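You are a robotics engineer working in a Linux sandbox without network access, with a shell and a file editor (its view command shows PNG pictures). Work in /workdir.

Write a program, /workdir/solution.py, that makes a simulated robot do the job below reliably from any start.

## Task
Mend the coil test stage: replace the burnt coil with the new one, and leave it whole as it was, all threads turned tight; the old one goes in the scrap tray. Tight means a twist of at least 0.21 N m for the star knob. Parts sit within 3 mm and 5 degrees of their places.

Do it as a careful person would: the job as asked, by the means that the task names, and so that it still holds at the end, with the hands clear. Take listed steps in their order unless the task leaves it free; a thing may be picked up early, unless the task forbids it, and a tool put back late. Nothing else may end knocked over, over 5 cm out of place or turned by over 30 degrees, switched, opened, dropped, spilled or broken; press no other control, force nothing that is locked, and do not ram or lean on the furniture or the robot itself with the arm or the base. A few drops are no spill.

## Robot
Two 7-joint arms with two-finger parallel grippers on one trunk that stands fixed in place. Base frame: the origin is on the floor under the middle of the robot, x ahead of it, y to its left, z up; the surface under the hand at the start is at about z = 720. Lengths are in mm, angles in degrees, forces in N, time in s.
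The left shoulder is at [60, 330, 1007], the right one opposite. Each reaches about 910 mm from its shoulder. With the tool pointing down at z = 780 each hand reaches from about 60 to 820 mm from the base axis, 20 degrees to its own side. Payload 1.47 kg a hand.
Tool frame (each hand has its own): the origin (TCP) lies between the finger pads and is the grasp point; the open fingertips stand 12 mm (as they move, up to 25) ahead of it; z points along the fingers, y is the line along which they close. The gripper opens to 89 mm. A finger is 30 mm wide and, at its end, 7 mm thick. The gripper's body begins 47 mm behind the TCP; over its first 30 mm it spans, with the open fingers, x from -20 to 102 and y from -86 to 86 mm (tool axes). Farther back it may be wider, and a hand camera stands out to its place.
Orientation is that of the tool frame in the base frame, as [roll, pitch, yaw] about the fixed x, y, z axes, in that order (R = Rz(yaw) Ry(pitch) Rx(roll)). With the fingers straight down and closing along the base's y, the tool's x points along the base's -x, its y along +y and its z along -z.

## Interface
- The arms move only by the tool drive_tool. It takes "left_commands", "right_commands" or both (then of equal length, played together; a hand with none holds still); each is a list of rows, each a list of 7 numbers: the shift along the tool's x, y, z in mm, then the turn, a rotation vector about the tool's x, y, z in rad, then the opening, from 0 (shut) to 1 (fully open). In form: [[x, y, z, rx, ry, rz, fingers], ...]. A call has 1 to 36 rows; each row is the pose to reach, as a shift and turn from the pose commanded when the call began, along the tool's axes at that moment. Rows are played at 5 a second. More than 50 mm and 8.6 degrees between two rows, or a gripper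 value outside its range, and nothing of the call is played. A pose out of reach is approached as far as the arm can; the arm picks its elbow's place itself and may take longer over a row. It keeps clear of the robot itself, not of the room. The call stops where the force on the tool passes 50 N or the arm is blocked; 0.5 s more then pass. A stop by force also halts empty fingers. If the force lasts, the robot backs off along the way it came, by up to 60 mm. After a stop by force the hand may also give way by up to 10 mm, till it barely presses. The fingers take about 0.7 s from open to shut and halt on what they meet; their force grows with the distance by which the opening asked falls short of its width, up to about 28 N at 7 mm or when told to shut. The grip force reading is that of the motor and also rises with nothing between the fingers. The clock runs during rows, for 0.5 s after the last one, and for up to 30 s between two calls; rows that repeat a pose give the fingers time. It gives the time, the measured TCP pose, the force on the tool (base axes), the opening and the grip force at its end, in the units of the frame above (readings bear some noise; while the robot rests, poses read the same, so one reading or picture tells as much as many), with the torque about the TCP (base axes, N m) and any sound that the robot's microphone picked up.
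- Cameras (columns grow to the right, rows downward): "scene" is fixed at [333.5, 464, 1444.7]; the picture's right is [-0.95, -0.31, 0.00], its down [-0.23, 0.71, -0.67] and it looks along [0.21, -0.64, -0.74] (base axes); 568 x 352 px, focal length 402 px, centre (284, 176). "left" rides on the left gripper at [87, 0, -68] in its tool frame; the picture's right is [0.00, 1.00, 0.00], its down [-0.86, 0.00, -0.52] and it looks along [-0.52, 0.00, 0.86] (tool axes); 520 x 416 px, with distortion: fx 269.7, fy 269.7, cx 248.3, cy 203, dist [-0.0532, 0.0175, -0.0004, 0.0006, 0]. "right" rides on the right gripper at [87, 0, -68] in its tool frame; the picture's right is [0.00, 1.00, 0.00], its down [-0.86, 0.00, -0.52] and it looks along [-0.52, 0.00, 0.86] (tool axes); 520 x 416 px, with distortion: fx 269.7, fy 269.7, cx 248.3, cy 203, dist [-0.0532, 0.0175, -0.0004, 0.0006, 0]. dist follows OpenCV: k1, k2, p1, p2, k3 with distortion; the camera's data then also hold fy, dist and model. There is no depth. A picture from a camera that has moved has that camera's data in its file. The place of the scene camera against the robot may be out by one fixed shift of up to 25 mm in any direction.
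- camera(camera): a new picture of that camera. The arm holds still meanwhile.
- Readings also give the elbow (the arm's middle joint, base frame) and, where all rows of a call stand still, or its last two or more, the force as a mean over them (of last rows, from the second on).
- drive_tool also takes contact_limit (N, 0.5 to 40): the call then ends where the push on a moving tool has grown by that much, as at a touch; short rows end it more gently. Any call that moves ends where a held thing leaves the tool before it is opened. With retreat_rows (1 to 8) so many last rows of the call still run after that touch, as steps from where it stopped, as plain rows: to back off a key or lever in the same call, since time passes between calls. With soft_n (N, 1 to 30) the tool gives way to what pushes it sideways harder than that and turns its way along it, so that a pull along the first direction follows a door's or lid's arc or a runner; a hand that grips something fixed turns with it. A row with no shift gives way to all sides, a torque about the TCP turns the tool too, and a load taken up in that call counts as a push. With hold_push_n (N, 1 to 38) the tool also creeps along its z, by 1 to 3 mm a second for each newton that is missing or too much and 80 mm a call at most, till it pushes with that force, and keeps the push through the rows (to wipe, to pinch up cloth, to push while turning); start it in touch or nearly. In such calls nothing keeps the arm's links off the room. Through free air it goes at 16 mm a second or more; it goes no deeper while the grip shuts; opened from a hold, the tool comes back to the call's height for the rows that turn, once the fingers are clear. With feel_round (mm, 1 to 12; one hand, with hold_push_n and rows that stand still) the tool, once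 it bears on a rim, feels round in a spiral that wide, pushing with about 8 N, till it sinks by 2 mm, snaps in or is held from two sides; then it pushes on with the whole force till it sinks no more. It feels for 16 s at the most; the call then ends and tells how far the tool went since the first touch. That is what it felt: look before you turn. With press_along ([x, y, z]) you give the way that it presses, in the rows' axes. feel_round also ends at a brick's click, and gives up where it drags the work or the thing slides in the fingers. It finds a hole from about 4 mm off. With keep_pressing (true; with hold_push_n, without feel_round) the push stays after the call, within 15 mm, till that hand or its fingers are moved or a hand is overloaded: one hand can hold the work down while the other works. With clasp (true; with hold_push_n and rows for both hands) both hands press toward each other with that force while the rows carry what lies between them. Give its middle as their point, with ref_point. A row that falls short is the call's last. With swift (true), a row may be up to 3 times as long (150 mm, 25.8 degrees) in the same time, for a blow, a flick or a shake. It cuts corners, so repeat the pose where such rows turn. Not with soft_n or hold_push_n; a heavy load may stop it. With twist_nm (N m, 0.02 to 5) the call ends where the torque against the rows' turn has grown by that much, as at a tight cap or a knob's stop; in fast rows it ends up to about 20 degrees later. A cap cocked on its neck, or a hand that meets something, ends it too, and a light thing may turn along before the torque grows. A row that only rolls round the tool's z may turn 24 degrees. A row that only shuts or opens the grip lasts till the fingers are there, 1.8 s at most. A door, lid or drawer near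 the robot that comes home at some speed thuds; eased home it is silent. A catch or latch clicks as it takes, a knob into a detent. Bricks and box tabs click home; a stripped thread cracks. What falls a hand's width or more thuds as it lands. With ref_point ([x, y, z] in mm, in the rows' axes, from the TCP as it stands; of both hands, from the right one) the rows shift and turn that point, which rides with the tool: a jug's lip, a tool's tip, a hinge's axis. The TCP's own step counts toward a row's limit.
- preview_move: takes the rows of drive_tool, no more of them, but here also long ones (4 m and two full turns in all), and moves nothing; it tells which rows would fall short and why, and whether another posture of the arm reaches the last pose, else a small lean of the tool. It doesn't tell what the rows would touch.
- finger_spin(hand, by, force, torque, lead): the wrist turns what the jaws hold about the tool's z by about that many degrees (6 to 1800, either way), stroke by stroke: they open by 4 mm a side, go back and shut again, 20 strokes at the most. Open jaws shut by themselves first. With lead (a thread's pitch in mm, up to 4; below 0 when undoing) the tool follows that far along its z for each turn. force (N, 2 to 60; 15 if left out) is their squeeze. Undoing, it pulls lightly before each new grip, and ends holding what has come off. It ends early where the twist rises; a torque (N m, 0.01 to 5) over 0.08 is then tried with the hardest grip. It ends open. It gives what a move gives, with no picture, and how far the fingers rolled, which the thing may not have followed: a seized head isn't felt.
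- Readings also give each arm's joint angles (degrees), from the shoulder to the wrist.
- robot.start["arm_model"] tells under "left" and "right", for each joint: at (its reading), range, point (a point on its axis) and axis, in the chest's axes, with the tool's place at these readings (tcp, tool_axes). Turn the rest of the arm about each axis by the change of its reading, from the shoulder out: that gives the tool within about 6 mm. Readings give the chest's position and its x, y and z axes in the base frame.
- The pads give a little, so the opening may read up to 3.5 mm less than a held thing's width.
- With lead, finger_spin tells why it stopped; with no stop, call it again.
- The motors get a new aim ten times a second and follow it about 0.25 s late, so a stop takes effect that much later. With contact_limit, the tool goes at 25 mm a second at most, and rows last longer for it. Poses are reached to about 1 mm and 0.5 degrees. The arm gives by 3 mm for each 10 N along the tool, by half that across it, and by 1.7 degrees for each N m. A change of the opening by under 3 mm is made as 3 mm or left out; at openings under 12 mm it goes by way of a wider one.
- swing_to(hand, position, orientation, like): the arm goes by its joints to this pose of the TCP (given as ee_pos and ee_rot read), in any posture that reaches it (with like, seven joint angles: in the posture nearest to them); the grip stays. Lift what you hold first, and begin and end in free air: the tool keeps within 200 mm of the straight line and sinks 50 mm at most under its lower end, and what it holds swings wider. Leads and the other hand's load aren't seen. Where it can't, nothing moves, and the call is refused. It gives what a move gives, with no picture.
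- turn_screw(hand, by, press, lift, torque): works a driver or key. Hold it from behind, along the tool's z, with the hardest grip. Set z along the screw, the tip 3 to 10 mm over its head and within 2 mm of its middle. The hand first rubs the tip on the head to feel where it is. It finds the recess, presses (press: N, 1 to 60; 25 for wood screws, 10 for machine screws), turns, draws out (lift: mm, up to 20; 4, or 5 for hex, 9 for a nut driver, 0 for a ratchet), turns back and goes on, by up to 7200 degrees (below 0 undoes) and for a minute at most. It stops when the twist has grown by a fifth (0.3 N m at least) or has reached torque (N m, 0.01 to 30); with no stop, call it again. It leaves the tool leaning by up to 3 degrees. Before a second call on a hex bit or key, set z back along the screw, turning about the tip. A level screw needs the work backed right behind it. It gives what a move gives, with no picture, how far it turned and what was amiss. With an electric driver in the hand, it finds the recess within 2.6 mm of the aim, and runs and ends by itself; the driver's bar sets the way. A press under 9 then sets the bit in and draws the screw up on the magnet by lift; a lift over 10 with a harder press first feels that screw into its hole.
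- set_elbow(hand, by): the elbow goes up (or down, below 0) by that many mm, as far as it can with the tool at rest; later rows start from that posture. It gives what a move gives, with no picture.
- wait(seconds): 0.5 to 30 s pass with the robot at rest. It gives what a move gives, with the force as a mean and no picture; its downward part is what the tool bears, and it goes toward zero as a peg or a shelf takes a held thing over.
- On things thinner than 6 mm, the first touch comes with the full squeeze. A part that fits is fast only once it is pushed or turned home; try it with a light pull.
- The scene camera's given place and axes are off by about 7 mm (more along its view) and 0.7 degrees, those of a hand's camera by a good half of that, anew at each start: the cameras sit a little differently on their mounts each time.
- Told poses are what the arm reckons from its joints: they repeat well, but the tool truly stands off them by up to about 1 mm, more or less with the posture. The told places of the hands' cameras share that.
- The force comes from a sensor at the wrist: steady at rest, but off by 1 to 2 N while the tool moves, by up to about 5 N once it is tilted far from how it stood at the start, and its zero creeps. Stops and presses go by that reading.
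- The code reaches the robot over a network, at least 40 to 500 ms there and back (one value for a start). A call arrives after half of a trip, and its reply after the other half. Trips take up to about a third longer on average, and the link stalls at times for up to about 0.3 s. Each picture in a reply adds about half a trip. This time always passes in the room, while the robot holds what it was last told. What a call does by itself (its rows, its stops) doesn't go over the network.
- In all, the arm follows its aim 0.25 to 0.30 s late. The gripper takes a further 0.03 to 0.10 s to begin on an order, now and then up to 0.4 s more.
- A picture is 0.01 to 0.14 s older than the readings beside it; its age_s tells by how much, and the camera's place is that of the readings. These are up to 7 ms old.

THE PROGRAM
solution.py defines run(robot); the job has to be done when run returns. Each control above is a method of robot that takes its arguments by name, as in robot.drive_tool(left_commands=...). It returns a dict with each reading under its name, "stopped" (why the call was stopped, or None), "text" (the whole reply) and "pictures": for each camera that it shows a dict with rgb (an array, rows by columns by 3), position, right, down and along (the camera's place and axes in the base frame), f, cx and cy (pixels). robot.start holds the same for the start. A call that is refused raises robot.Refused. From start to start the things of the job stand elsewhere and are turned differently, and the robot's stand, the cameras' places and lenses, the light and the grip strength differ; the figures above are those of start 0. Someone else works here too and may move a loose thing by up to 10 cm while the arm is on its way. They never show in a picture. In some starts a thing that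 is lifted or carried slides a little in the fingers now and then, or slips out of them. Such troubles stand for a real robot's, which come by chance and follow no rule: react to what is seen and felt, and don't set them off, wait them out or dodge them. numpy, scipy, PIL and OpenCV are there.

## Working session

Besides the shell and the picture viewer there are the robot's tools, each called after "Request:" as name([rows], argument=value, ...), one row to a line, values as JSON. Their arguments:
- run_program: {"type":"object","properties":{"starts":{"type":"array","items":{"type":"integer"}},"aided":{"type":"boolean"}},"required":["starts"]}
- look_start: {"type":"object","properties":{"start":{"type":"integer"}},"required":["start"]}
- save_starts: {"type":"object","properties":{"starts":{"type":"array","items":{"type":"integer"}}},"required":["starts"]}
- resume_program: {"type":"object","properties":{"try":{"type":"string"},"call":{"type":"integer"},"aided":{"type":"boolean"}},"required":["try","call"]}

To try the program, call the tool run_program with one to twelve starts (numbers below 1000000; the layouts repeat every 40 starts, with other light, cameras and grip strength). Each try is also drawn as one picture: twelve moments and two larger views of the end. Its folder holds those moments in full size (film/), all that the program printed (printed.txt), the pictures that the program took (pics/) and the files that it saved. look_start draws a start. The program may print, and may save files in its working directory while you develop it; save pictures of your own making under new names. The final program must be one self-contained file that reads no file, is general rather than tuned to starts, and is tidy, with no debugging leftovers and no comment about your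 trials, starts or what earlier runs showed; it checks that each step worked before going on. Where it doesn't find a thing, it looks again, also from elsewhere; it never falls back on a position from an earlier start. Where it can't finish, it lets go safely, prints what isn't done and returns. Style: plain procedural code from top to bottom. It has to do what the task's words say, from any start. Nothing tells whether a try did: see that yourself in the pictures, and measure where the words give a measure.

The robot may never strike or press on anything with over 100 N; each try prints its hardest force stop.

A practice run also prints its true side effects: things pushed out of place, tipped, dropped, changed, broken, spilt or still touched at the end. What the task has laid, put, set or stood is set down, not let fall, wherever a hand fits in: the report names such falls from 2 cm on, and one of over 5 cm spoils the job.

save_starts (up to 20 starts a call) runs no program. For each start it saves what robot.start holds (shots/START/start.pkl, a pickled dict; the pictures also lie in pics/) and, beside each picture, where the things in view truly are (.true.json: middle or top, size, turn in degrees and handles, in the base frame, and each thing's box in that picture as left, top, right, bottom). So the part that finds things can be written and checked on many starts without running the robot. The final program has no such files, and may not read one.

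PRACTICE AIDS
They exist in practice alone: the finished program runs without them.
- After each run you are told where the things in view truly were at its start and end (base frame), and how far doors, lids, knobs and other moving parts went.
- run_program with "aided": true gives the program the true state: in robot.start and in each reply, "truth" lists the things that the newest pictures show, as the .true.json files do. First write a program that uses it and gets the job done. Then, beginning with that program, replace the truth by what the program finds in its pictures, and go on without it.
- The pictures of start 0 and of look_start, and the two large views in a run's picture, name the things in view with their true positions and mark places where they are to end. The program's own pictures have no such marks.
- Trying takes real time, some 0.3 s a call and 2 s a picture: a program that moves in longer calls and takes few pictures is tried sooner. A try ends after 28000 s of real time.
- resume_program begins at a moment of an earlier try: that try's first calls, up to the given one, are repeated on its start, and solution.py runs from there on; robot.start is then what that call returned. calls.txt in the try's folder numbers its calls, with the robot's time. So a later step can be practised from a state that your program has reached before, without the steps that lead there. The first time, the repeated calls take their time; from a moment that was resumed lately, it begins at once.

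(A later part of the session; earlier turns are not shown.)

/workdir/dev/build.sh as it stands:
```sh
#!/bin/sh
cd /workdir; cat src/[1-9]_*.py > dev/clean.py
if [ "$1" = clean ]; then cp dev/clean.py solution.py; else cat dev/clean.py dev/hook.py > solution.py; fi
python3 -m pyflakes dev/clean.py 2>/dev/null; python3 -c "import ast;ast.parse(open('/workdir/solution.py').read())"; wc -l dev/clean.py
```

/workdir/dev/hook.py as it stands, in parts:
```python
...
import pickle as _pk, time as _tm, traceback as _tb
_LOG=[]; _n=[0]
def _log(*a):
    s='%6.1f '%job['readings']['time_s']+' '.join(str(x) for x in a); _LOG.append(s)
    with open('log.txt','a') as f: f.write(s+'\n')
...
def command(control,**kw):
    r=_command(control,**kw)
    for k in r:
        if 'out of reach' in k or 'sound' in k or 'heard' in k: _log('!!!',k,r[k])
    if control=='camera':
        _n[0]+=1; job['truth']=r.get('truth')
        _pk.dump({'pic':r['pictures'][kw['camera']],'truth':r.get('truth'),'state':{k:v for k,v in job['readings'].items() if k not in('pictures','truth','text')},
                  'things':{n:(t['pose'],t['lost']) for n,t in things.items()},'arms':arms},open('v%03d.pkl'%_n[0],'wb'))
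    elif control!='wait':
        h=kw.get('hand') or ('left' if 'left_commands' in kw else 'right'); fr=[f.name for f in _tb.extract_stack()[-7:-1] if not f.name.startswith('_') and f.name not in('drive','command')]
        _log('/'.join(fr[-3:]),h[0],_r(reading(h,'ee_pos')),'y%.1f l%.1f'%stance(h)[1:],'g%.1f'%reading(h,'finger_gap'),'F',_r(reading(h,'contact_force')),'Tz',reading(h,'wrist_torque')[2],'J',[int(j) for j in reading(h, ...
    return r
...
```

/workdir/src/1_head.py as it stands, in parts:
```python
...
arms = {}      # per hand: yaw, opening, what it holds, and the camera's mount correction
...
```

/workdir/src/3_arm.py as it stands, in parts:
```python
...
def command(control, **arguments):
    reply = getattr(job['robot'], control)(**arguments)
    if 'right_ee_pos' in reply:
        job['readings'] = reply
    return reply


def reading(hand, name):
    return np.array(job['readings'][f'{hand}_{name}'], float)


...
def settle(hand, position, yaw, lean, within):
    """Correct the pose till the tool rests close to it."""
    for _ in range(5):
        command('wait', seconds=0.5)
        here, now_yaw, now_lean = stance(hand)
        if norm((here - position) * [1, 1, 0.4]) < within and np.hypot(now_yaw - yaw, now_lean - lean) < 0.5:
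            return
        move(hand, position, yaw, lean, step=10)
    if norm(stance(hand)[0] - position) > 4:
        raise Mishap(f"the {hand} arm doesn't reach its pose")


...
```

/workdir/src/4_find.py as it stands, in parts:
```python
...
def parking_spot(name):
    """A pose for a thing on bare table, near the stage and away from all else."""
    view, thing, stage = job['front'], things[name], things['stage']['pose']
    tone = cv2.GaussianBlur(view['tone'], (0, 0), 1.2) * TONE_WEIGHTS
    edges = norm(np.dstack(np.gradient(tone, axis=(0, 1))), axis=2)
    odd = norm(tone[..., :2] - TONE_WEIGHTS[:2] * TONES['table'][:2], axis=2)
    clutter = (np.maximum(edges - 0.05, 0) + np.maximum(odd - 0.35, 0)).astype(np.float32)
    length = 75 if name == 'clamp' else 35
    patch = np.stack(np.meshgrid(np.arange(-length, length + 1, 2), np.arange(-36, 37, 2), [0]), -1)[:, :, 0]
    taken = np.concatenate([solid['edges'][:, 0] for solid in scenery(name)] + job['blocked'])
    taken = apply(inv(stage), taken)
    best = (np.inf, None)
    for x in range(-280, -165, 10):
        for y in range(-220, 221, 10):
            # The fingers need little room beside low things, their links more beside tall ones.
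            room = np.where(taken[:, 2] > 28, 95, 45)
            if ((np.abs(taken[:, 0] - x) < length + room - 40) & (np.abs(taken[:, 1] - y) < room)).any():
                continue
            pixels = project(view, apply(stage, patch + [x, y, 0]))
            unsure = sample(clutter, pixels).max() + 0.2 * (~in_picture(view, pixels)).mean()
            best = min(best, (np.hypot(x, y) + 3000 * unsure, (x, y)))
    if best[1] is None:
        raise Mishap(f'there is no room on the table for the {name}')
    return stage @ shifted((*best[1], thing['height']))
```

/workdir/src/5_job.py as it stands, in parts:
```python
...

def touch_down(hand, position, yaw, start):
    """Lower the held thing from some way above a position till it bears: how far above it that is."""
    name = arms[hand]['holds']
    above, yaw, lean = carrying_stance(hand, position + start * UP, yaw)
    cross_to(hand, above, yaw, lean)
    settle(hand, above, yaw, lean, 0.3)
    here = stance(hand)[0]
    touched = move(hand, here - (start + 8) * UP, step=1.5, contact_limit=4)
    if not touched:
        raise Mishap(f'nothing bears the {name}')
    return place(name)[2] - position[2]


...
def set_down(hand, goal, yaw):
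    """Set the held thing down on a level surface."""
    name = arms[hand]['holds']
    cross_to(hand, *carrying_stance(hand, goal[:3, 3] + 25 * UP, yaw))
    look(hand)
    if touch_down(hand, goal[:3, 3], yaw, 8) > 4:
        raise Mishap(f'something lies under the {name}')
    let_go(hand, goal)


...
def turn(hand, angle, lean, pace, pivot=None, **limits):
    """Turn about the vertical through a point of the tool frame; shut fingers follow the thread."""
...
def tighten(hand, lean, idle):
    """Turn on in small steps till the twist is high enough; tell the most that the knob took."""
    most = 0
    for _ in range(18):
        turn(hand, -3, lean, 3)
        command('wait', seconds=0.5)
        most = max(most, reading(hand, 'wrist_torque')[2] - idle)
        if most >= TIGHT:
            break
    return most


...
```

View /workdir/pics/g.png

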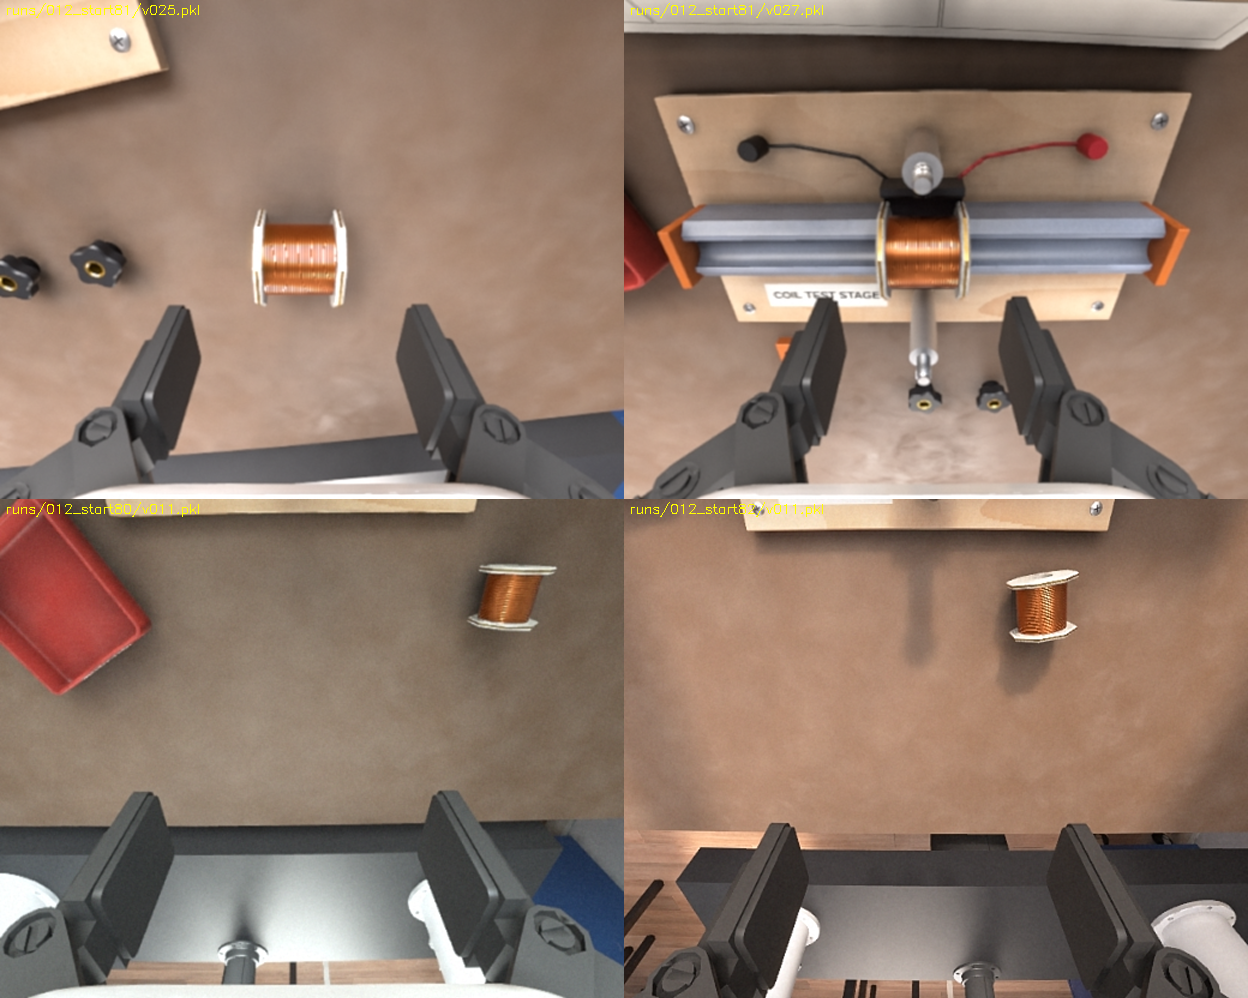

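```bash
cd /workdir; python3 - <<'E'
import re
p='src/4_find.py'; s=open(p).read()
s=s.replace("""    length = 75 if name == 'clamp' else 35
""","""    length, wanted = (75, -170) if name == 'clamp' else (35, -280)
""")
s=s.replace("""    for x in range(-280, -165, 10):
        for y in range(-220, 221, 10):""","""    for x in range(-300, -165, 10):
        for y in range(-260, 261, 10):""")
s=s.replace("(np.hypot(x, y) + 3000 * unsure, (x, y))","(np.hypot(3 * (x - wanted), y) + 3000 * unsure, (x, y))")
open(p,'w').write(s)
p='src/5_job.py'; s=open(p).read()
s=s.replace('''    most = 0
    for _ in range(18):
        turn(hand, -3, lean, 3)
        command('wait', seconds=0.5)
        most = max(most, reading(hand, 'wrist_torque')[2] - idle)
''','''    most = last = 0
    for _ in range(18):
        turn(hand, -3, lean, 3)
        last, before = reading(hand, 'wrist_torque')[2] - idle, last
        most = max(most, (last + before) / 2)
''')
s=s.replace("def touch_down(hand, position, yaw, start):","def touch_down(hand, position, yaw, start, within=0.4):")
s=s.replace("settle(hand, above, yaw, lean, 0.3)","settle(hand, above, yaw, lean, within)")
s=s.replace("if touch_down(hand, goal[:3, 3], yaw, 8) > 4:","if touch_down(hand, goal[:3, 3], yaw, 8, within=2) > 4:")
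open(p,'w').write(s)
p='src/3_arm.py'; s=open(p).read()
s=s.replace("np.hypot(now_yaw - yaw, now_lean - lean) < 0.5:","np.hypot(now_yaw - yaw, now_lean - lean) < 0.8:")
open(p,'w').write(s)
p='dev/hook.py'; s=open(p).read()
s=s.replace("    if control=='camera':\n","""    held=[a['holds'] for a in arms.values()]
    for t in r.get('truth') or []:
        if t['name'] in ('new coil','burnt coil','coil clamp','scrap tray','star knob'):
            key=t['name']
            old=_T.setdefault(key,[t['centre']]*2)
            i=int(np.argmin([norm(np.subtract(o,t['centre'])) for o in old]))
            if norm(np.subtract(old[i],t['centre']))>2.5 or t['tilt']>4:
                _log('    TRUTH',key,t['centre'],t['yaw'],t['tilt'],'held',held)
                if key=='star knob' and norm(np.subtract(old[0],old[1]))>0: old[i]=t['centre']
                elif key=='star knob': old[1]=t['centre']
                else: _T[key]=[t['centre']]*2
    if control=='camera':
""")
s=s.replace("_LOG=[]; _n=[0]","_LOG=[]; _n=[0]; _T={}")
open(p,'w').write(s)
E
dev/build.sh; grep -h "tighten" runs/012_start82/log.txt | awk '{print $1,$6,$8,$14}' | tr '\n' ';'; grep SEE runs/012_start82/log.txt | cut -c1-150
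```

```text
1191 dev/clean.py
688.4 825.1] l0.1 Tz;690.6 825.1] l0.2 Tz;692.7 825.1] l0.1 Tz;694.8 825.1] l0.1 Tz;696.9 825.0] l0.1 Tz;699.0 825.0] l0.1 Tz;701.1 824.9] l0.1 Tz;703.2 824.6] l0.1 Tz;705.3 824.2] l0.1 Tz;708.2 823.9] l-0.0 Tz;710.5 823.9] l-0.1 Tz;712.6 824.0] l-0.1 Tz;714.7 824.0] l0.2 Tz;716.8 824.0] l0.3 Tz;718.9 824.0] l0.1 Tz;721.0 824.1] l0.3 Tz;723.0 824.1] l0.1 Tz;862.8 824.2] l-0.4 Tz;864.9 824.2] l-0.5 Tz;867.0 824.2] l-0.5 Tz;869.1 824.1] l-0.5 Tz;871.2 824.0] l-0.5 Tz;873.3 823.9] l-0.5 Tz;875.4 823.7] l-0.5 Tz;877.6 823.7] l-0.5 Tz;879.8 823.7] l-0.4 Tz;881.9 823.6] l-0.3 Tz;884.8 823.7] l-0.4 Tz;886.9 823.8] l-0.4 Tz;889.0 823.9] l-0.4 Tz;891.1 823.9] l-0.4 Tz;893.2 823.9] l-0.4 Tz;895.3 823.8] l-0.4 Tz;897.5 823.8] l-0.4 Tz;899.6 823.7] l-0.3 Tz;908.3 824.3] l-0.0 Tz;910.4 824.0] l-0.0 Tz;912.5 823.9] l-0.1 Tz;914.6 823.9] l-0.1 Tz;916.7 823.9] l-0.0 Tz;918.8 824.0] l-0.0 Tz;920.9 823.7] l-0.0 Tz;923.0 823.8] l-0.2 Tz;   5.9   SEE spot stage True 0.75 ([662.7, 102.5, 720.0], 0.0, 'tilt', 0.0) 
   5.9   SEE spot tray False 0.00 None 
   5.9   SEE spot tray True 1.00 ([691.5, 360.2, 720.0], 9.0, 'tilt', 0.0) ('TRUE', [684.0, 359.0, 735.0], -80.0, 0)
   5.9   SEE spot new coil True 0.85 ([531.8, 9.4, 745.0], -78.5, 'tilt', 0.0) ('TRUE', [533.0, 6.0, 745.0], -169.0, 0)
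  74.4   SEE refit near knob True 1.00 ([611.4, 99.8, 803.0], -17.8, 'tilt', 0.0) ('TRUE', [612.0, 100.0, 803.0], -90.0, 0)
 199.2   SEE refit near knob True 0.96 ([494.2, 139.3, 754.5], -89.7, 'tilt', 1.4) ('TRUE', [494.0, 140.0, 754.0], -162.0, 0)
 212.7   SEE refit near knob True 0.99 ([495.2, 140.4, 729.0], -17.8, 'tilt', 0.0) ('TRUE', [495.0, 141.0, 729.0], -162.0, 0)
 221.7   SEE refit far knob True 0.98 ([717.5, 99.5, 803.0], 53.2, 'tilt', 0.0) ('TRUE', [718.0, 100.0, 803.0], -90.0, 0)
 347.5   SEE refit far knob True 0.94 ([495.6, 200.5, 755.5], -87.8, 'tilt', 1.4) ('TRUE', [495.0, 201.0, 755.0], -161.0, 0)
 366.6   SEE refit far knob True 0.98 ([494.7, 200.2, 729.0], -17.0, 'tilt', 0.0) ('TRUE', [495.0, 201.0, 729.0], -161.0, 0)
 373.8   SEE refit clamp True 1.00 ([664.6, 99.5, 799.0], -0.4, 'tilt', 0.0) ('TRUE', [665.0, 100.0, 799.0], -90.0, 0)
 392.1   SEE refit clamp True 0.88 ([495.8, 261.1, 757.6], -1.0, 'tilt', 0.3) ('TRUE', [496.0, 262.0, 758.0], -91.0, 0)
 406.1   SEE refit clamp True 0.98 ([495.7, 260.2, 733.0], -1.0, 'tilt', 0.0) ('TRUE', [496.0, 261.0, 733.0], -91.0, 0)
 414.5   SEE refit burnt coil True 0.86 ([664.6, 99.5, 761.0], -0.4, 'tilt', 0.0) ('TRUE', [665.0, 100.0, 761.0], -90.0, 0)
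 429.8   SEE refit burnt coil True 0.89 ([692.5, 361.4, 849.1], -0.7, 'tilt', 0.2) ('TRUE', [692.0, 362.0, 849.0], -90.0, 1)
 429.8   SEE refit tray True 0.94 ([684.0, 360.0, 720.0], 9.2, 'tilt', 0.0) ('TRUE', [684.0, 359.0, 735.0], -80.0, 0)
 435.2   SEE refit burnt coil True 0.77 ([684.2, 359.7, 774.5], -0.7, 'tilt', 0.3) ('TRUE', [684.0, 360.0, 774.0], -90.0, 1)
 454.1   SEE refit burnt coil True 0.72 ([684.1, 359.8, 749.0], -0.6, 'tilt', 0.0) ('TRUE', [684.0, 361.0, 749.0], -90.0, 0)
 463.9   SEE refit new coil True 0.93 ([533.2, 5.9, 745.0], -79.0, 'tilt', 0.0) ('TRUE', [533.0, 6.0, 745.0], -169.0, 0)
 482.5   SEE refit new coil True 0.84 ([664.3, 99.4, 798.3], -0.1, 'tilt', 1.0) ('TRUE', [664.0, 100.0, 798.0], -90.0, 0)
 503.7   SEE refit new coil True 0.99 ([664.8, 99.1, 761.0], 1.0, 'tilt', 0.0) ('TRUE', [665.0, 100.0, 761.0], -90.0, 0)
 514.7   SEE refit clamp True 0.98 ([495.8, 260.3, 733.0], -1.0, 'tilt', 0.0) ('TRUE', [496.0, 261.0, 733.0], -91.0, 0)
 530.1   SEE refit clamp True 0.80 ([664.4, 99.3, 827.1], -0.2, 'tilt', 0.4) ('TRUE', [665.0, 100.0, 827.0], -90.0, 0)
 541.0   SEE refit clamp True 1.00 ([665.1, 99.1, 799.0], -0.5, 'tilt', 0.0) ('TRUE', [665.0, 100.0, 799.0], -90.0, 0)
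 549.8   SEE refit far knob True 0.99 ([494.9, 200.3, 729.0], -16.2, 'tilt', 0.0) ('TRUE', [495.0, 201.0, 729.0], -161.0, 0)
 568.2   SEE refit far knob True 1.00 ([717.2, 99.7, 824.5], 68.9, 'tilt', 1.6) ('TRUE', [717.0, 100.0, 824.0], -74.0, 1)
 729.4   SEE refit far knob True 1.00 ([717.7, 99.1, 803.0], 39.1, 'tilt', 0.0) ('TRUE', [718.0, 100.0, 803.0], 40.0, 0)
 738.8   SEE refit near knob True 0.97 ([495.3, 140.5, 729.0], 52.6, 'tilt', 0.0) ('TRUE', [495.0, 141.0, 729.0], -162.0, 0)
 756.1   SEE refit near knob True 0.99 ([612.1, 99.7, 826.2], 177.0, 'tilt', 1.4) ('TRUE', [612.0, 100.0, 826.0], -39.0, 1)
 929.0   SEE refit near knob True 1.00 ([611.5, 99.2, 803.0], -2.6, 'tilt', 0.0) ('TRUE', [612.0, 100.0, 803.0], 70.0, 0)
```

Request:
run_program(starts=[120,127,131,133,135,143,148,151,153,157], aided=true)

```text
start 120: the program ran to its end; ended at 767 s after 489 calls; force stops 0; side effects: none; picture: runs/013_start120/film.png
truly, at the start (base frame, mm): new coil middle [478.0, -278.0, 745.0], turned -180.0 degrees; coil clamp middle [615.0, -100.0, 799.0], turned -90.0 degrees; star knob middle [562.0, -100.0, 803.0], turned -90.0 degrees; star knob middle [668.0, -100.0, 803.0], turned -90.0 degrees; burnt coil middle [615.0, -100.0, 761.0], turned -90.0 degrees; scrap top [473.0, 105.0, 724.0], turned -60.0 degrees; scrap tray middle [473.0, 105.0, 735.0], turned -60.0 degrees; red magnet middle [465.0, 450.0, 730.0], turned -90.0 degrees; thumb nut middle [595.0, 455.0, 727.0], turned -90.0 degrees
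truly, at the end (base frame, mm): new coil middle [615.0, -100.0, 761.0], turned 90.0 degrees; coil clamp middle [615.0, -99.0, 799.0], turned -90.0 degrees; star knob middle [562.0, -100.0, 803.0], turned -14.0 degrees; star knob middle [668.0, -100.0, 803.0], turned -17.0 degrees; burnt coil middle [473.0, 107.0, 749.0], turned -90.0 degrees; scrap top [473.0, 105.0, 724.0], turned -60.0 degrees; terminal block middle [545.0, -515.0, 741.0], turned -90.0 degrees; thumb nut middle [595.0, 455.0, 727.0], turned -90.0 degrees; blue relay middle [545.0, -575.0, 744.0], turned 0.0 degrees; blue relay middle [615.0, -515.0, 744.0], turned -90.0 degrees; ball bearing middle [555.0, 555.0, 725.0], turned -90.0 degrees; left parts holder middle [580.0, -545.0, 728.0], turned -90.0 degrees; thumb nut middle [625.0, 515.0, 727.0], turned -90.0 degrees; yellow fuse middle [615.0, -575.0, 741.0], turned 0.0 degrees; sensor holder middle [705.0, 445.0, 726.0], turned -90.0 degrees; scrap tray middle [473.0, 105.0, 735.0], turned -60.0 degrees
t=626 The far knob is tight at 0.36 N m.
t=762 The near knob is tight at 0.33 N m.
t=767 The stage is mended.

start 127: the program ran to its end; ended at 1267 s after 618 calls; force stops 0; side effects: none; picture: runs/013_start127/film.png
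truly, at the start (base frame, mm): new coil middle [566.0, -257.0, 745.0], turned 111.0 degrees; coil clamp middle [665.0, -50.0, 799.0], turned -90.0 degrees; star knob middle [612.0, -50.0, 803.0], turned -90.0 degrees; star knob middle [718.0, -50.0, 803.0], turned -90.0 degrees; burnt coil middle [665.0, -50.0, 761.0], turned -90.0 degrees; scrap top [661.0, 197.0, 724.0], turned -115.0 degrees; scrap tray middle [661.0, 197.0, 735.0], turned -115.0 degrees; red magnet middle [515.0, 500.0, 730.0], turned -90.0 degrees; terminal block middle [595.0, -465.0, 741.0], turned -90.0 degrees
truly, at the end (base frame, mm): coil clamp middle [665.0, -49.0, 799.0], turned -90.0 degrees; star knob middle [718.0, -50.0, 803.0], turned -109.0 degrees; burnt coil middle [660.0, 199.0, 749.0], turned -90.0 degrees; scrap top [661.0, 197.0, 724.0], turned -115.0 degrees; scrap tray middle [661.0, 197.0, 735.0], turned -115.0 degrees
t=1060 The far knob is tight at 0.36 N m.
t=1083 Trouble: the fingers missed the near knob.
t=1260 The near knob is tight at 0.34 N m.
t=1267 The stage is mended.

start 131: the program ran to its end; ended at 1023 s after 603 calls; force stops 0; side effects: none; picture: runs/013_start131/film.png
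truly, at the start (base frame, mm): new coil middle [448.0, -55.0, 745.0], turned -171.0 degrees; coil clamp middle [665.0, -50.0, 799.0], turned -90.0 degrees; star knob middle [612.0, -50.0, 803.0], turned -90.0 degrees; star knob middle [718.0, -50.0, 803.0], turned -90.0 degrees; burnt coil middle [665.0, -50.0, 761.0], turned -90.0 degrees; scrap top [655.0, 232.0, 724.0], turned -119.0 degrees; terminal block middle [595.0, -465.0, 741.0], turned -90.0 degrees
truly, at the end (base frame, mm): new coil middle [665.0, -50.0, 761.0], turned 89.0 degrees; coil clamp middle [665.0, -49.0, 799.0], turned -90.0 degrees; burnt coil middle [657.0, 232.0, 749.0], turned -89.0 degrees; scrap top [655.0, 232.0, 724.0], turned -119.0 degrees; red magnet middle [515.0, 500.0, 730.0], turned -90.0 degrees; terminal block middle [595.0, -465.0, 741.0], turned -90.0 degrees; blue relay middle [595.0, -525.0, 744.0], turned 0.0 degrees; blue relay middle [665.0, -465.0, 744.0], turned -90.0 degrees; left parts holder middle [630.0, -495.0, 728.0], turned -90.0 degrees; yellow fuse middle [665.0, -525.0, 741.0], turned 0.0 degrees; scrap tray middle [655.0, 232.0, 735.0], turned -119.0 degrees
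t=871 The far knob is tight at 0.35 N m.
t=1018 The near knob is tight at 0.36 N m.
t=1023 The stage is mended.

start 133: the program ran to its end; ended at 1077 s after 609 calls; force stops 0; side effects: none; picture: runs/013_start133/film.png
truly, at the start (base frame, mm): new coil middle [671.0, -272.0, 745.0], turned 18.0 degrees; coil clamp middle [665.0, -50.0, 799.0], turned -90.0 degrees; star knob middle [612.0, -50.0, 803.0], turned -90.0 degrees; star knob middle [718.0, -50.0, 803.0], turned -90.0 degrees; burnt coil middle [665.0, -50.0, 761.0], turned -90.0 degrees; scrap top [565.0, 185.0, 724.0], turned -85.0 degrees; scrap tray middle [565.0, 185.0, 735.0], turned -85.0 degrees; terminal block middle [595.0, -465.0, 741.0], turned -90.0 degrees
truly, at the end (base frame, mm): new coil middle [666.0, -49.0, 761.0], turned 90.0 degrees; coil clamp middle [665.0, -49.0, 799.0], turned -90.0 degrees; star knob middle [612.0, -50.0, 803.0], turned -10.0 degrees; star knob middle [718.0, -50.0, 803.0], turned -133.0 degrees; burnt coil middle [566.0, 184.0, 749.0], turned -90.0 degrees; scrap top [565.0, 185.0, 724.0], turned -85.0 degrees; red magnet middle [515.0, 500.0, 730.0], turned -90.0 degrees; blue magnet middle [530.0, 555.0, 730.0], turned -90.0 degrees; blue relay middle [665.0, -465.0, 744.0], turned -90.0 degrees; left parts holder middle [630.0, -495.0, 728.0], turned -90.0 degrees; thumb nut middle [645.0, 505.0, 727.0], turned -90.0 degrees; scrap tray middle [565.0, 185.0, 735.0], turned -85.0 degrees; ball bearing middle [605.0, 605.0, 725.0], turned -90.0 degrees; thumb nut middle [675.0, 565.0, 727.0], turned -90.0 degrees; rotor sensor middle [755.0, 495.0, 737.0], turned -90.0 degrees; sensor holder middle [755.0, 495.0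, 726.0], turned -90.0 degrees
t=925 The far knob is tight at 0.34 N m.
t=1071 The near knob is tight at 0.34 N m.
t=1077 The stage is mended.

start 135: the program ran to its end; ended at 800 s after 490 calls; force stops 0; side effects: none; picture: runs/013_start135/film.png
truly, at the start (base frame, mm): new coil middle [456.0, 16.0, 745.0], turned 34.0 degrees; coil clamp middle [665.0, -50.0, 799.0], turned -90.0 degrees; star knob middle [612.0, -50.0, 803.0], turned -90.0 degrees; star knob middle [718.0, -50.0, 803.0], turned -90.0 degrees; burnt coil middle [665.0, -50.0, 761.0], turned -90.0 degrees; scrap top [553.0, 165.0, 724.0], turned -81.0 degrees; scrap tray middle [553.0, 165.0, 735.0], turned -81.0 degrees
truly, at the end (base frame, mm): new coil middle [456.0, 16.0, 745.0], turned 34.0 degrees; coil clamp middle [496.0, -160.0, 733.0], turned -90.0 degrees; star knob middle [386.0, -119.0, 729.0], turned 127.0 degrees; star knob middle [385.0, -189.0, 729.0], turned 107.0 degrees; burnt coil middle [665.0, -50.0, 761.0], turned -90.0 degrees; scrap top [553.0, 165.0, 724.0], turned -81.0 degrees; terminal block middle [595.0, -465.0, 741.0], turned -90.0 degrees; blue relay middle [595.0, -525.0, 744.0], turned 0.0 degrees; left parts holder middle [630.0, -495.0, 728.0], turned -90.0 degrees; thumb nut middle [645.0, 505.0, 727.0], turned -90.0 degrees; scrap tray middle [553.0, 165.0, 735.0], turned -81.0 degrees; rotor sensor middle [755.0, 495.0, 737.0], turned -90.0 degrees; sensor holder middle [755.0, 495.0, 726.0], turned -90.0 degrees
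t=558 Trouble: the left hand met something on its way down.
t=697 Trouble: the burnt coil can't be made out from close by.
t=792 Trouble: the burnt coil is out of reach.
t=792 Trouble: the burnt coil is out of reach.
t=792 Trouble: the burnt coil is out of reach.
t=792 Trouble: the burnt coil is out of reach.
t=800 Not done: put the burnt coil in the tray; seat the new coil; put the clamp back; screw the far knob tight; screw the near knob tight.

start 143: the program ran to its end; ended at 820 s after 506 calls; force stops 0; side effects: none; picture: runs/013_start143/film.png
truly, at the start (base frame, mm): new coil middle [656.0, -351.0, 745.0], turned -58.0 degrees; coil clamp middle [615.0, -100.0, 799.0], turned -90.0 degrees; star knob middle [562.0, -100.0, 803.0], turned -90.0 degrees; star knob middle [668.0, -100.0, 803.0], turned -90.0 degrees; burnt coil middle [615.0, -100.0, 761.0], turned -90.0 degrees; scrap top [475.0, 96.0, 724.0], turned -58.0 degrees; scrap tray middle [475.0, 96.0, 735.0], turned -58.0 degrees; leaflet middle [846.0, -2.0, 853.0], turned -96.0 degrees; terminal block middle [545.0, -515.0, 741.0], turned -90.0 degrees; blue relay middle [615.0, -515.0, 744.0], turned -90.0 degrees; blue relay middle [545.0, -575.0, 744.0], turned 0.0 degrees; left parts holder middle [580.0, -545.0, 728.0], turned -90.0 degrees; yellow fuse middle [615.0, -575.0, 741.0], turned 0.0 degrees; thumb nut middle [595.0, 455.0, 727.0], turned -90.0 degrees
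truly, at the end (base frame, mm): new coil middle [616.0, -99.0, 761.0], turned -90.0 degrees; coil clamp middle [616.0, -100.0, 799.0], turned -90.0 degrees; star knob middle [562.0, -100.0, 803.0], turned -13.0 degrees; star knob middle [668.0, -100.0, 803.0], turned -15.0 degrees; burnt coil middle [478.0, 96.0, 749.0], turned -90.0 degrees; scrap top [475.0, 96.0, 724.0], turned -58.0 degrees; red magnet middle [465.0, 450.0, 730.0], turned -90.0 degrees; blue magnet middle [480.0, 505.0, 730.0], turned -90.0 degrees; terminal block middle [545.0, -515.0, 741.0], turned -90.0 degrees; thumb nut middle [595.0, 455.0, 727.0], turned -90.0 degrees; blue relay middle [545.0, -575.0, 744.0], turned 0.0 degrees; blue relay middle [615.0, -515.0, 744.0], turned -90.0 degrees; left parts holder middle [580.0, -545.0, 728.0], turned -90.0 degrees; thumb nut middle [625.0, 515.0, 727.0], turned -90.0 degrees; rotor sensor middle [705.0, 445.0, 737.0], turned -90.0 degrees; sensor holder middle [705.0, 445.0, 726.0], turned -90.0 degrees
t=445 Trouble: the new coil slipped out of the fingers.
t=674 The far knob is tight at 0.34 N m.
t=814 The near knob is tight at 0.35 N m.
t=820 The stage is mended.

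start 148: the program ran to its end; ended at 813 s after 496 calls; force stops 0; side effects: none; picture: runs/013_start148/film.png
truly, at the start (base frame, mm): new coil middle [455.0, 7.0, 745.0], turned 32.0 degrees; coil clamp middle [615.0, 50.0, 799.0], turned -90.0 degrees; star knob middle [562.0, 50.0, 803.0], turned -90.0 degrees; star knob middle [668.0, 50.0, 803.0], turned -90.0 degrees; burnt coil middle [615.0, 50.0, 761.0], turned -90.0 degrees; scrap top [489.0, 273.0, 724.0], turned -125.0 degrees; scrap tray middle [489.0, 273.0, 735.0], turned -125.0 degrees
truly, at the end (base frame, mm): new coil middle [615.0, 49.0, 761.0], turned 90.0 degrees; coil clamp middle [615.0, 50.0, 799.0], turned -90.0 degrees; star knob middle [562.0, 50.0, 803.0], turned 77.0 degrees; star knob middle [668.0, 50.0, 803.0], turned 54.0 degrees; burnt coil middle [488.0, 273.0, 749.0], turned -91.0 degrees; scrap top [489.0, 273.0, 724.0], turned -125.0 degrees; blue relay middle [545.0, -425.0, 744.0], turned 0.0 degrees; terminal block middle [545.0, -365.0, 741.0], turned -90.0 degrees; scrap tray middle [489.0, 273.0, 735.0], turned -125.0 degrees; left parts holder middle [580.0, -395.0, 728.0], turned -90.0 degrees; blue relay middle [615.0, -365.0, 744.0], turned -90.0 degrees; yellow fuse middle [615.0, -425.0, 741.0], turned 0.0 degrees; red magnet middle [465.0, 600.0, 730.0], turned -90.0 degrees
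t=661 The far knob is tight at 0.36 N m.
t=806 The near knob is tight at 0.36 N m.
t=813 The stage is mended.

start 151: the program ran to its end; ended at 828 s after 512 calls; force stops 0; side effects: none; picture: runs/013_start151/film.png
truly, at the start (base frame, mm): new coil middle [795.0, -237.0, 745.0], turned -60.0 degrees; coil clamp middle [665.0, 100.0, 799.0], turned -90.0 degrees; star knob middle [612.0, 100.0, 803.0], turned -90.0 degrees; star knob middle [718.0, 100.0, 803.0], turned -90.0 degrees; burnt coil middle [665.0, 100.0, 761.0], turned -90.0 degrees; scrap top [661.0, 341.0, 724.0], turned -106.0 degrees; scrap tray middle [661.0, 341.0, 735.0], turned -106.0 degrees
truly, at the end (base frame, mm): new coil middle [666.0, 101.0, 761.0], turned -90.0 degrees; coil clamp middle [665.0, 100.0, 799.0], turned -90.0 degrees; star knob middle [612.0, 100.0, 803.0], turned 81.0 degrees; star knob middle [718.0, 100.0, 803.0], turned 81.0 degrees; burnt coil middle [661.0, 340.0, 749.0], turned -90.0 degrees; scrap top [661.0, 341.0, 724.0], turned -106.0 degrees; blue relay middle [595.0, -375.0, 744.0], turned 0.0 degrees; terminal block middle [595.0, -315.0, 741.0], turned -90.0 degrees; left parts holder middle [630.0, -345.0, 728.0], turned -90.0 degrees; yellow fuse middle [665.0, -375.0, 741.0], turned 0.0 degrees; blue relay middle [665.0, -315.0, 744.0], turned -90.0 degrees; scrap tray middle [661.0, 341.0, 735.0], turned -106.0 degrees
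t=672 The far knob is tight at 0.41 N m.
t=821 The near knob is tight at 0.34 N m.
t=828 The stage is mended.

start 153: the program ran to its end; ended at 732 s after 505 calls; force stops 0; side effects: none; picture: runs/013_start153/film.png
truly, at the start (base frame, mm): new coil middle [678.0, -228.0, 745.0], turned 14.0 degrees; coil clamp middle [665.0, 0.0, 799.0], turned -90.0 degrees; star knob middle [612.0, 0.0, 803.0], turned -90.0 degrees; star knob middle [718.0, 0.0, 803.0], turned -90.0 degrees; burnt coil middle [665.0, 0.0, 761.0], turned -90.0 degrees; scrap top [583.0, 268.0, 724.0], turned -85.0 degrees; scrap tray middle [583.0, 268.0, 735.0], turned -85.0 degrees; terminal block middle [595.0, -415.0, 741.0], turned -90.0 degrees
truly, at the end (base frame, mm): new coil middle [678.0, -228.0, 745.0], turned 14.0 degrees; coil clamp middle [484.0, -170.0, 733.0], turned -90.0 degrees; star knob middle [385.0, 0.0, 729.0], turned 129.0 degrees; star knob middle [385.0, 59.0, 729.0], turned 64.0 degrees; burnt coil middle [665.0, 0.0, 761.0], turned -90.0 degrees; scrap top [583.0, 268.0, 724.0], turned -85.0 degrees; scrap tray middle [583.0, 268.0, 735.0], turned -85.0 degrees; rotor sensor middle [755.0, 545.0, 737.0], turned -90.0 degrees
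t=522 Trouble: the clamp doesn't sit in the fingers as it should.
t=538 While setting down: the clamp isn't where it was set down.
t=584 Trouble: the clamp isn't where it was set down.
t=617 Trouble: the clamp isn't where it was set down.
t=650 Trouble: the clamp isn't where it was set down.
t=692 Trouble: the clamp isn't where it was set down.
t=725 Trouble: the clamp isn't where it was set down.
t=732 Not done: take the clamp off; put the burnt coil in the tray; seat the new coil; put the clamp back; screw the far knob tight; screw the near knob tight.

start 157: the program ran to its end; ended at 827 s after 506 calls; force stops 0; side effects: none; picture: runs/013_start157/film.png
truly, at the start (base frame, mm): new coil middle [474.0, -55.0, 745.0], turned 94.0 degrees; coil clamp middle [615.0, 50.0, 799.0], turned -90.0 degrees; star knob middle [562.0, 50.0, 803.0], turned -90.0 degrees; star knob middle [668.0, 50.0, 803.0], turned -90.0 degrees; burnt coil middle [615.0, 50.0, 761.0], turned -90.0 degrees; scrap top [457.0, 210.0, 724.0], turned -101.0 degrees; scrap tray middle [457.0, 210.0, 735.0], turned -101.0 degrees; terminal block middle [545.0, -365.0, 741.0], turned -90.0 degrees; blue relay middle [615.0, -365.0, 744.0], turned -90.0 degrees; blue relay middle [545.0, -425.0, 744.0], turned 0.0 degrees; left parts holder middle [580.0, -395.0, 728.0], turned -90.0 degrees; red magnet middle [465.0, 600.0, 730.0], turned -90.0 degrees; yellow fuse middle [615.0, -425.0, 741.0], turned 0.0 degrees; thumb nut middle [595.0, 605.0, 727.0], turned -90.0 degrees; blue magnet middle [480.0, 655.0, 730.0], turned -90.0 degrees; rotor sensor middle [705.0, 595.0, 737.0], turned -90.0 degrees
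truly, at the end (base frame, mm): new coil middle [616.0, 50.0, 761.0], turned 90.0 degrees; coil clamp middle [615.0, 50.0, 799.0], turned -90.0 degrees; star knob middle [562.0, 50.0, 803.0], turned 77.0 degrees; star knob middle [668.0, 50.0, 803.0], turned 113.0 degrees; burnt coil middle [458.0, 211.0, 749.0], turned -90.0 degrees; scrap top [457.0, 210.0, 724.0], turned -101.0 degrees; blue relay middle [545.0, -425.0, 744.0], turned 0.0 degrees; terminal block middle [545.0, -365.0, 741.0], turned -90.0 degrees; left parts holder middle [580.0, -395.0, 728.0], turned -90.0 degrees; blue relay middle [615.0, -365.0, 744.0], turned -90.0 degrees; yellow fuse middle [615.0, -425.0, 741.0], turned 0.0 degrees; scrap tray middle [457.0, 210.0, 735.0], turned -101.0 degrees; rotor sensor middle [705.0, 595.0, 737.0], turned -90.0 degrees; sensor holder middle [705.0, 595.0, 726.0], turned -90.0 degrees
t=675 The far knob is tight at 0.37 N m.
t=820 The near knob is tight at 0.33 N m.
t=827 The stage is mended.
```

```bash
cd /workdir; cat > dev/lg.sh <<'E'
#!/bin/sh
# lg.sh run_start t0 t1 [J]
if [ -n "$4" ]; then awk -v a=$2 -v b=$3 '$1>=a && $1<=b' /workdir/runs/*_start$1/log.txt | cut -c1-190
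else awk -v a=$2 -v b=$3 '$1>=a && $1<=b' /workdir/runs/*_start$1/log.txt | sed 's/ J \[[^]]*\]//; s/the force on the tool changed.*/TOUCH/; s/the force on the.*/TOUCH/; s/the torque grew.*/TWIST/; s/stopped in row/@/; s/ ([a-z]* hand)://' | cut -c1-170; fi
E
chmod +x dev/lg.sh; dev/lg.sh 135 545 640 J | head -50
```

```text
 547.7     TRUTH star knob [386.0, -119.0, 729.0] 127.0 0 held [None, None]
 547.7     TRUTH star knob [385.0, -189.0, 729.0] 107.0 0 held [None, None]
 547.7 travel/cross_to/move l [669.5, -46.4, 866.7] y93.6 l-18.1 g88.8 F [0.3, -0.1, 0.4] Tz 0.0 J [15, 50, 20, 65, 0, 56, -58] 
 549.7     TRUTH star knob [386.0, -119.0, 729.0] 127.0 0 held [None, None]
 549.7     TRUTH star knob [385.0, -189.0, 729.0] 107.0 0 held [None, None]
 549.7 travel/cross_to/move l [670.5, -45.7, 831.7] y93.6 l-18.1 g88.8 F [0.5, 0.1, -0.2] Tz -0.02 J [15, 53, 20, 66, 0, 52, -59] 
 550.9     TRUTH star knob [386.0, -119.0, 729.0] 127.0 0 held [None, None]
 550.9     TRUTH star knob [385.0, -189.0, 729.0] 107.0 0 held [None, None]
 550.9 pick/hover_over/open_fingers l [670.6, -45.7, 831.7] y93.1 l-18.1 g80.0 F [0.2, 0.2, -0.1] Tz -0.01 J [15, 53, 20, 66, 0, 52, -60] 
 552.0     TRUTH star knob [386.0, -119.0, 729.0] 127.0 0 held [None, None]
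 552.0     TRUTH star knob [385.0, -189.0, 729.0] 107.0 0 held [None, None]
 552.0     TRUTH star knob [386.0, -119.0, 729.0] 127.0 0 held [None, None]
 552.0     TRUTH star knob [385.0, -189.0, 729.0] 107.0 0 held [None, None]
 552.0 LOOK v029 left stage ([664.8, -50.2], 0.05)
 552.0   SEE refit burnt coil True 0.65 ([665.5, -52.1, 757.0], -91.6, 'tilt', 0.0) ('TRUE', [665.0, -50.0, 761.0], -90.0, 0)
 553.3     TRUTH star knob [386.0, -119.0, 729.0] 127.0 0 held [None, None]
 553.3     TRUTH star knob [385.0, -189.0, 729.0] 107.0 0 held [None, None]
 553.3 pick/come_down/open_fingers l [670.5, -45.7, 831.7] y93.1 l-18.1 g64.0 F [0.3, 0.2, -0.1] Tz -0.01 J [15, 53, 20, 66, 0, 52, -60] 
 554.9     TRUTH star knob [386.0, -119.0, 729.0] 127.0 0 held [None, None]
 554.9     TRUTH star knob [385.0, -189.0, 729.0] 107.0 0 held [None, None]
 554.9 come_down/cross_to/move l [665.9, -47.3, 812.8] y88.7 l-18.1 g64.0 F [0.3, -0.1, 0.0] Tz 0.0 J [14, 55, 21, 66, -1, 52, -64] 
 556.8     TRUTH star knob [386.0, -119.0, 729.0] 127.0 0 held [None, None]
 556.8     TRUTH star knob [385.0, -189.0, 729.0] 107.0 0 held [None, None]
 556.8 come_down/cross_to/move l [666.4, -47.5, 798.4] y88.5 l-17.6 g64.0 F [-0.4, 0.5, 1.4] Tz -0.01 J [15, 56, 21, 66, -2, 51, -64] stopped in row 6 (left hand): the force on the tool chan
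 557.8     TRUTH star knob [386.0, -119.0, 729.0] 127.0 0 held [None, None]
 557.8     TRUTH star knob [385.0, -189.0, 729.0] 107.0 0 held [None, None]
 557.8 come_down/cross_to/move l [665.1, -47.1, 817.7] y88.5 l-17.8 g64.0 F [0.6, 0.2, 0.1] Tz -0.02 J [14, 55, 21, 65, -1, 53, -64] 
 557.8 PRINT Trouble: the left hand met something on its way down.
 558.9     TRUTH star knob [386.0, -119.0, 729.0] 127.0 0 held [None, None]
 558.9     TRUTH star knob [385.0, -189.0, 729.0] 107.0 0 held [None, None]
 558.9 rest/cross_to/move l [665.7, -47.4, 866.3] y88.5 l-17.8 g64.0 F [0.2, 0.3, -0.7] Tz -0.01 J [14, 52, 22, 62, -1, 59, -63] 
 563.2     TRUTH star knob [386.0, -119.0, 729.0] 127.0 0 held [None, None]
 563.2     TRUTH star knob [385.0, -189.0, 729.0] 107.0 0 held [None, None]
 563.2 rest/cross_to/move l [422.0, 400.4, 1000.5] y179.8 l0.1 g64.0 F [-0.3, -0.1, 0.1] Tz 0.0 J [-11, -20, 0, 131, 0, 68, -11] 
 564.7     TRUTH star knob [386.0, -119.0, 729.0] 127.0 0 held [None, None]
 564.7     TRUTH star knob [385.0, -189.0, 729.0] 107.0 0 held [None, None]
 564.7 rest/cross_to/move l [420.1, 400.4, 1000.5] y179.8 l0.1 g64.0 F [0.0, 0.1, 0.1] Tz 0.0 J [-11, -21, 0, 132, 0, 68, -11] 
 568.6     TRUTH star knob [386.0, -119.0, 729.0] 127.0 0 held [None, None]
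 568.6     TRUTH star knob [385.0, -189.0, 729.0] 107.0 0 held [None, None]
 568.6 travel/cross_to/move r [665.2, -52.2, 865.9] y-91.6 l-0.1 g88.8 F [0.1, 0.1, 0.3] Tz 0.0 J [12, 46, 19, 67, -14, 68, -56] 
 571.6     TRUTH star knob [386.0, -119.0, 729.0] 127.0 0 held [None, None]
 571.6     TRUTH star knob [385.0, -189.0, 729.0] 107.0 0 held [None, None]
 571.6 travel/cross_to/move r [665.5, -51.7, 830.5] y-91.7 l0.2 g88.8 F [0.2, 0.0, 0.2] Tz 0.0 J [13, 48, 18, 70, -15, 63, -55] 
 572.8     TRUTH star knob [386.0, -119.0, 729.0] 127.0 0 held [None, None]
 572.8     TRUTH star knob [385.0, -189.0, 729.0] 107.0 0 held [None, None]
 572.8 pick/hover_over/open_fingers r [665.6, -51.7, 830.5] y-91.7 l0.2 g79.6 F [0.2, 0.0, 0.3] Tz 0.0 J [13, 48, 18, 70, -15, 63, -55] 
 573.9     TRUTH star knob [386.0, -119.0, 729.0] 127.0 0 held [None, None]
 573.9     TRUTH star knob [385.0, -189.0, 729.0] 107.0 0 held [None, None]
 573.9     TRUTH star knob [386.0, -119.0, 729.0] 127.0 0 held [None, None]
 573.9     TRUTH star knob [385.0, -189.0, 729.0] 107.0 0 held [None, None]
```

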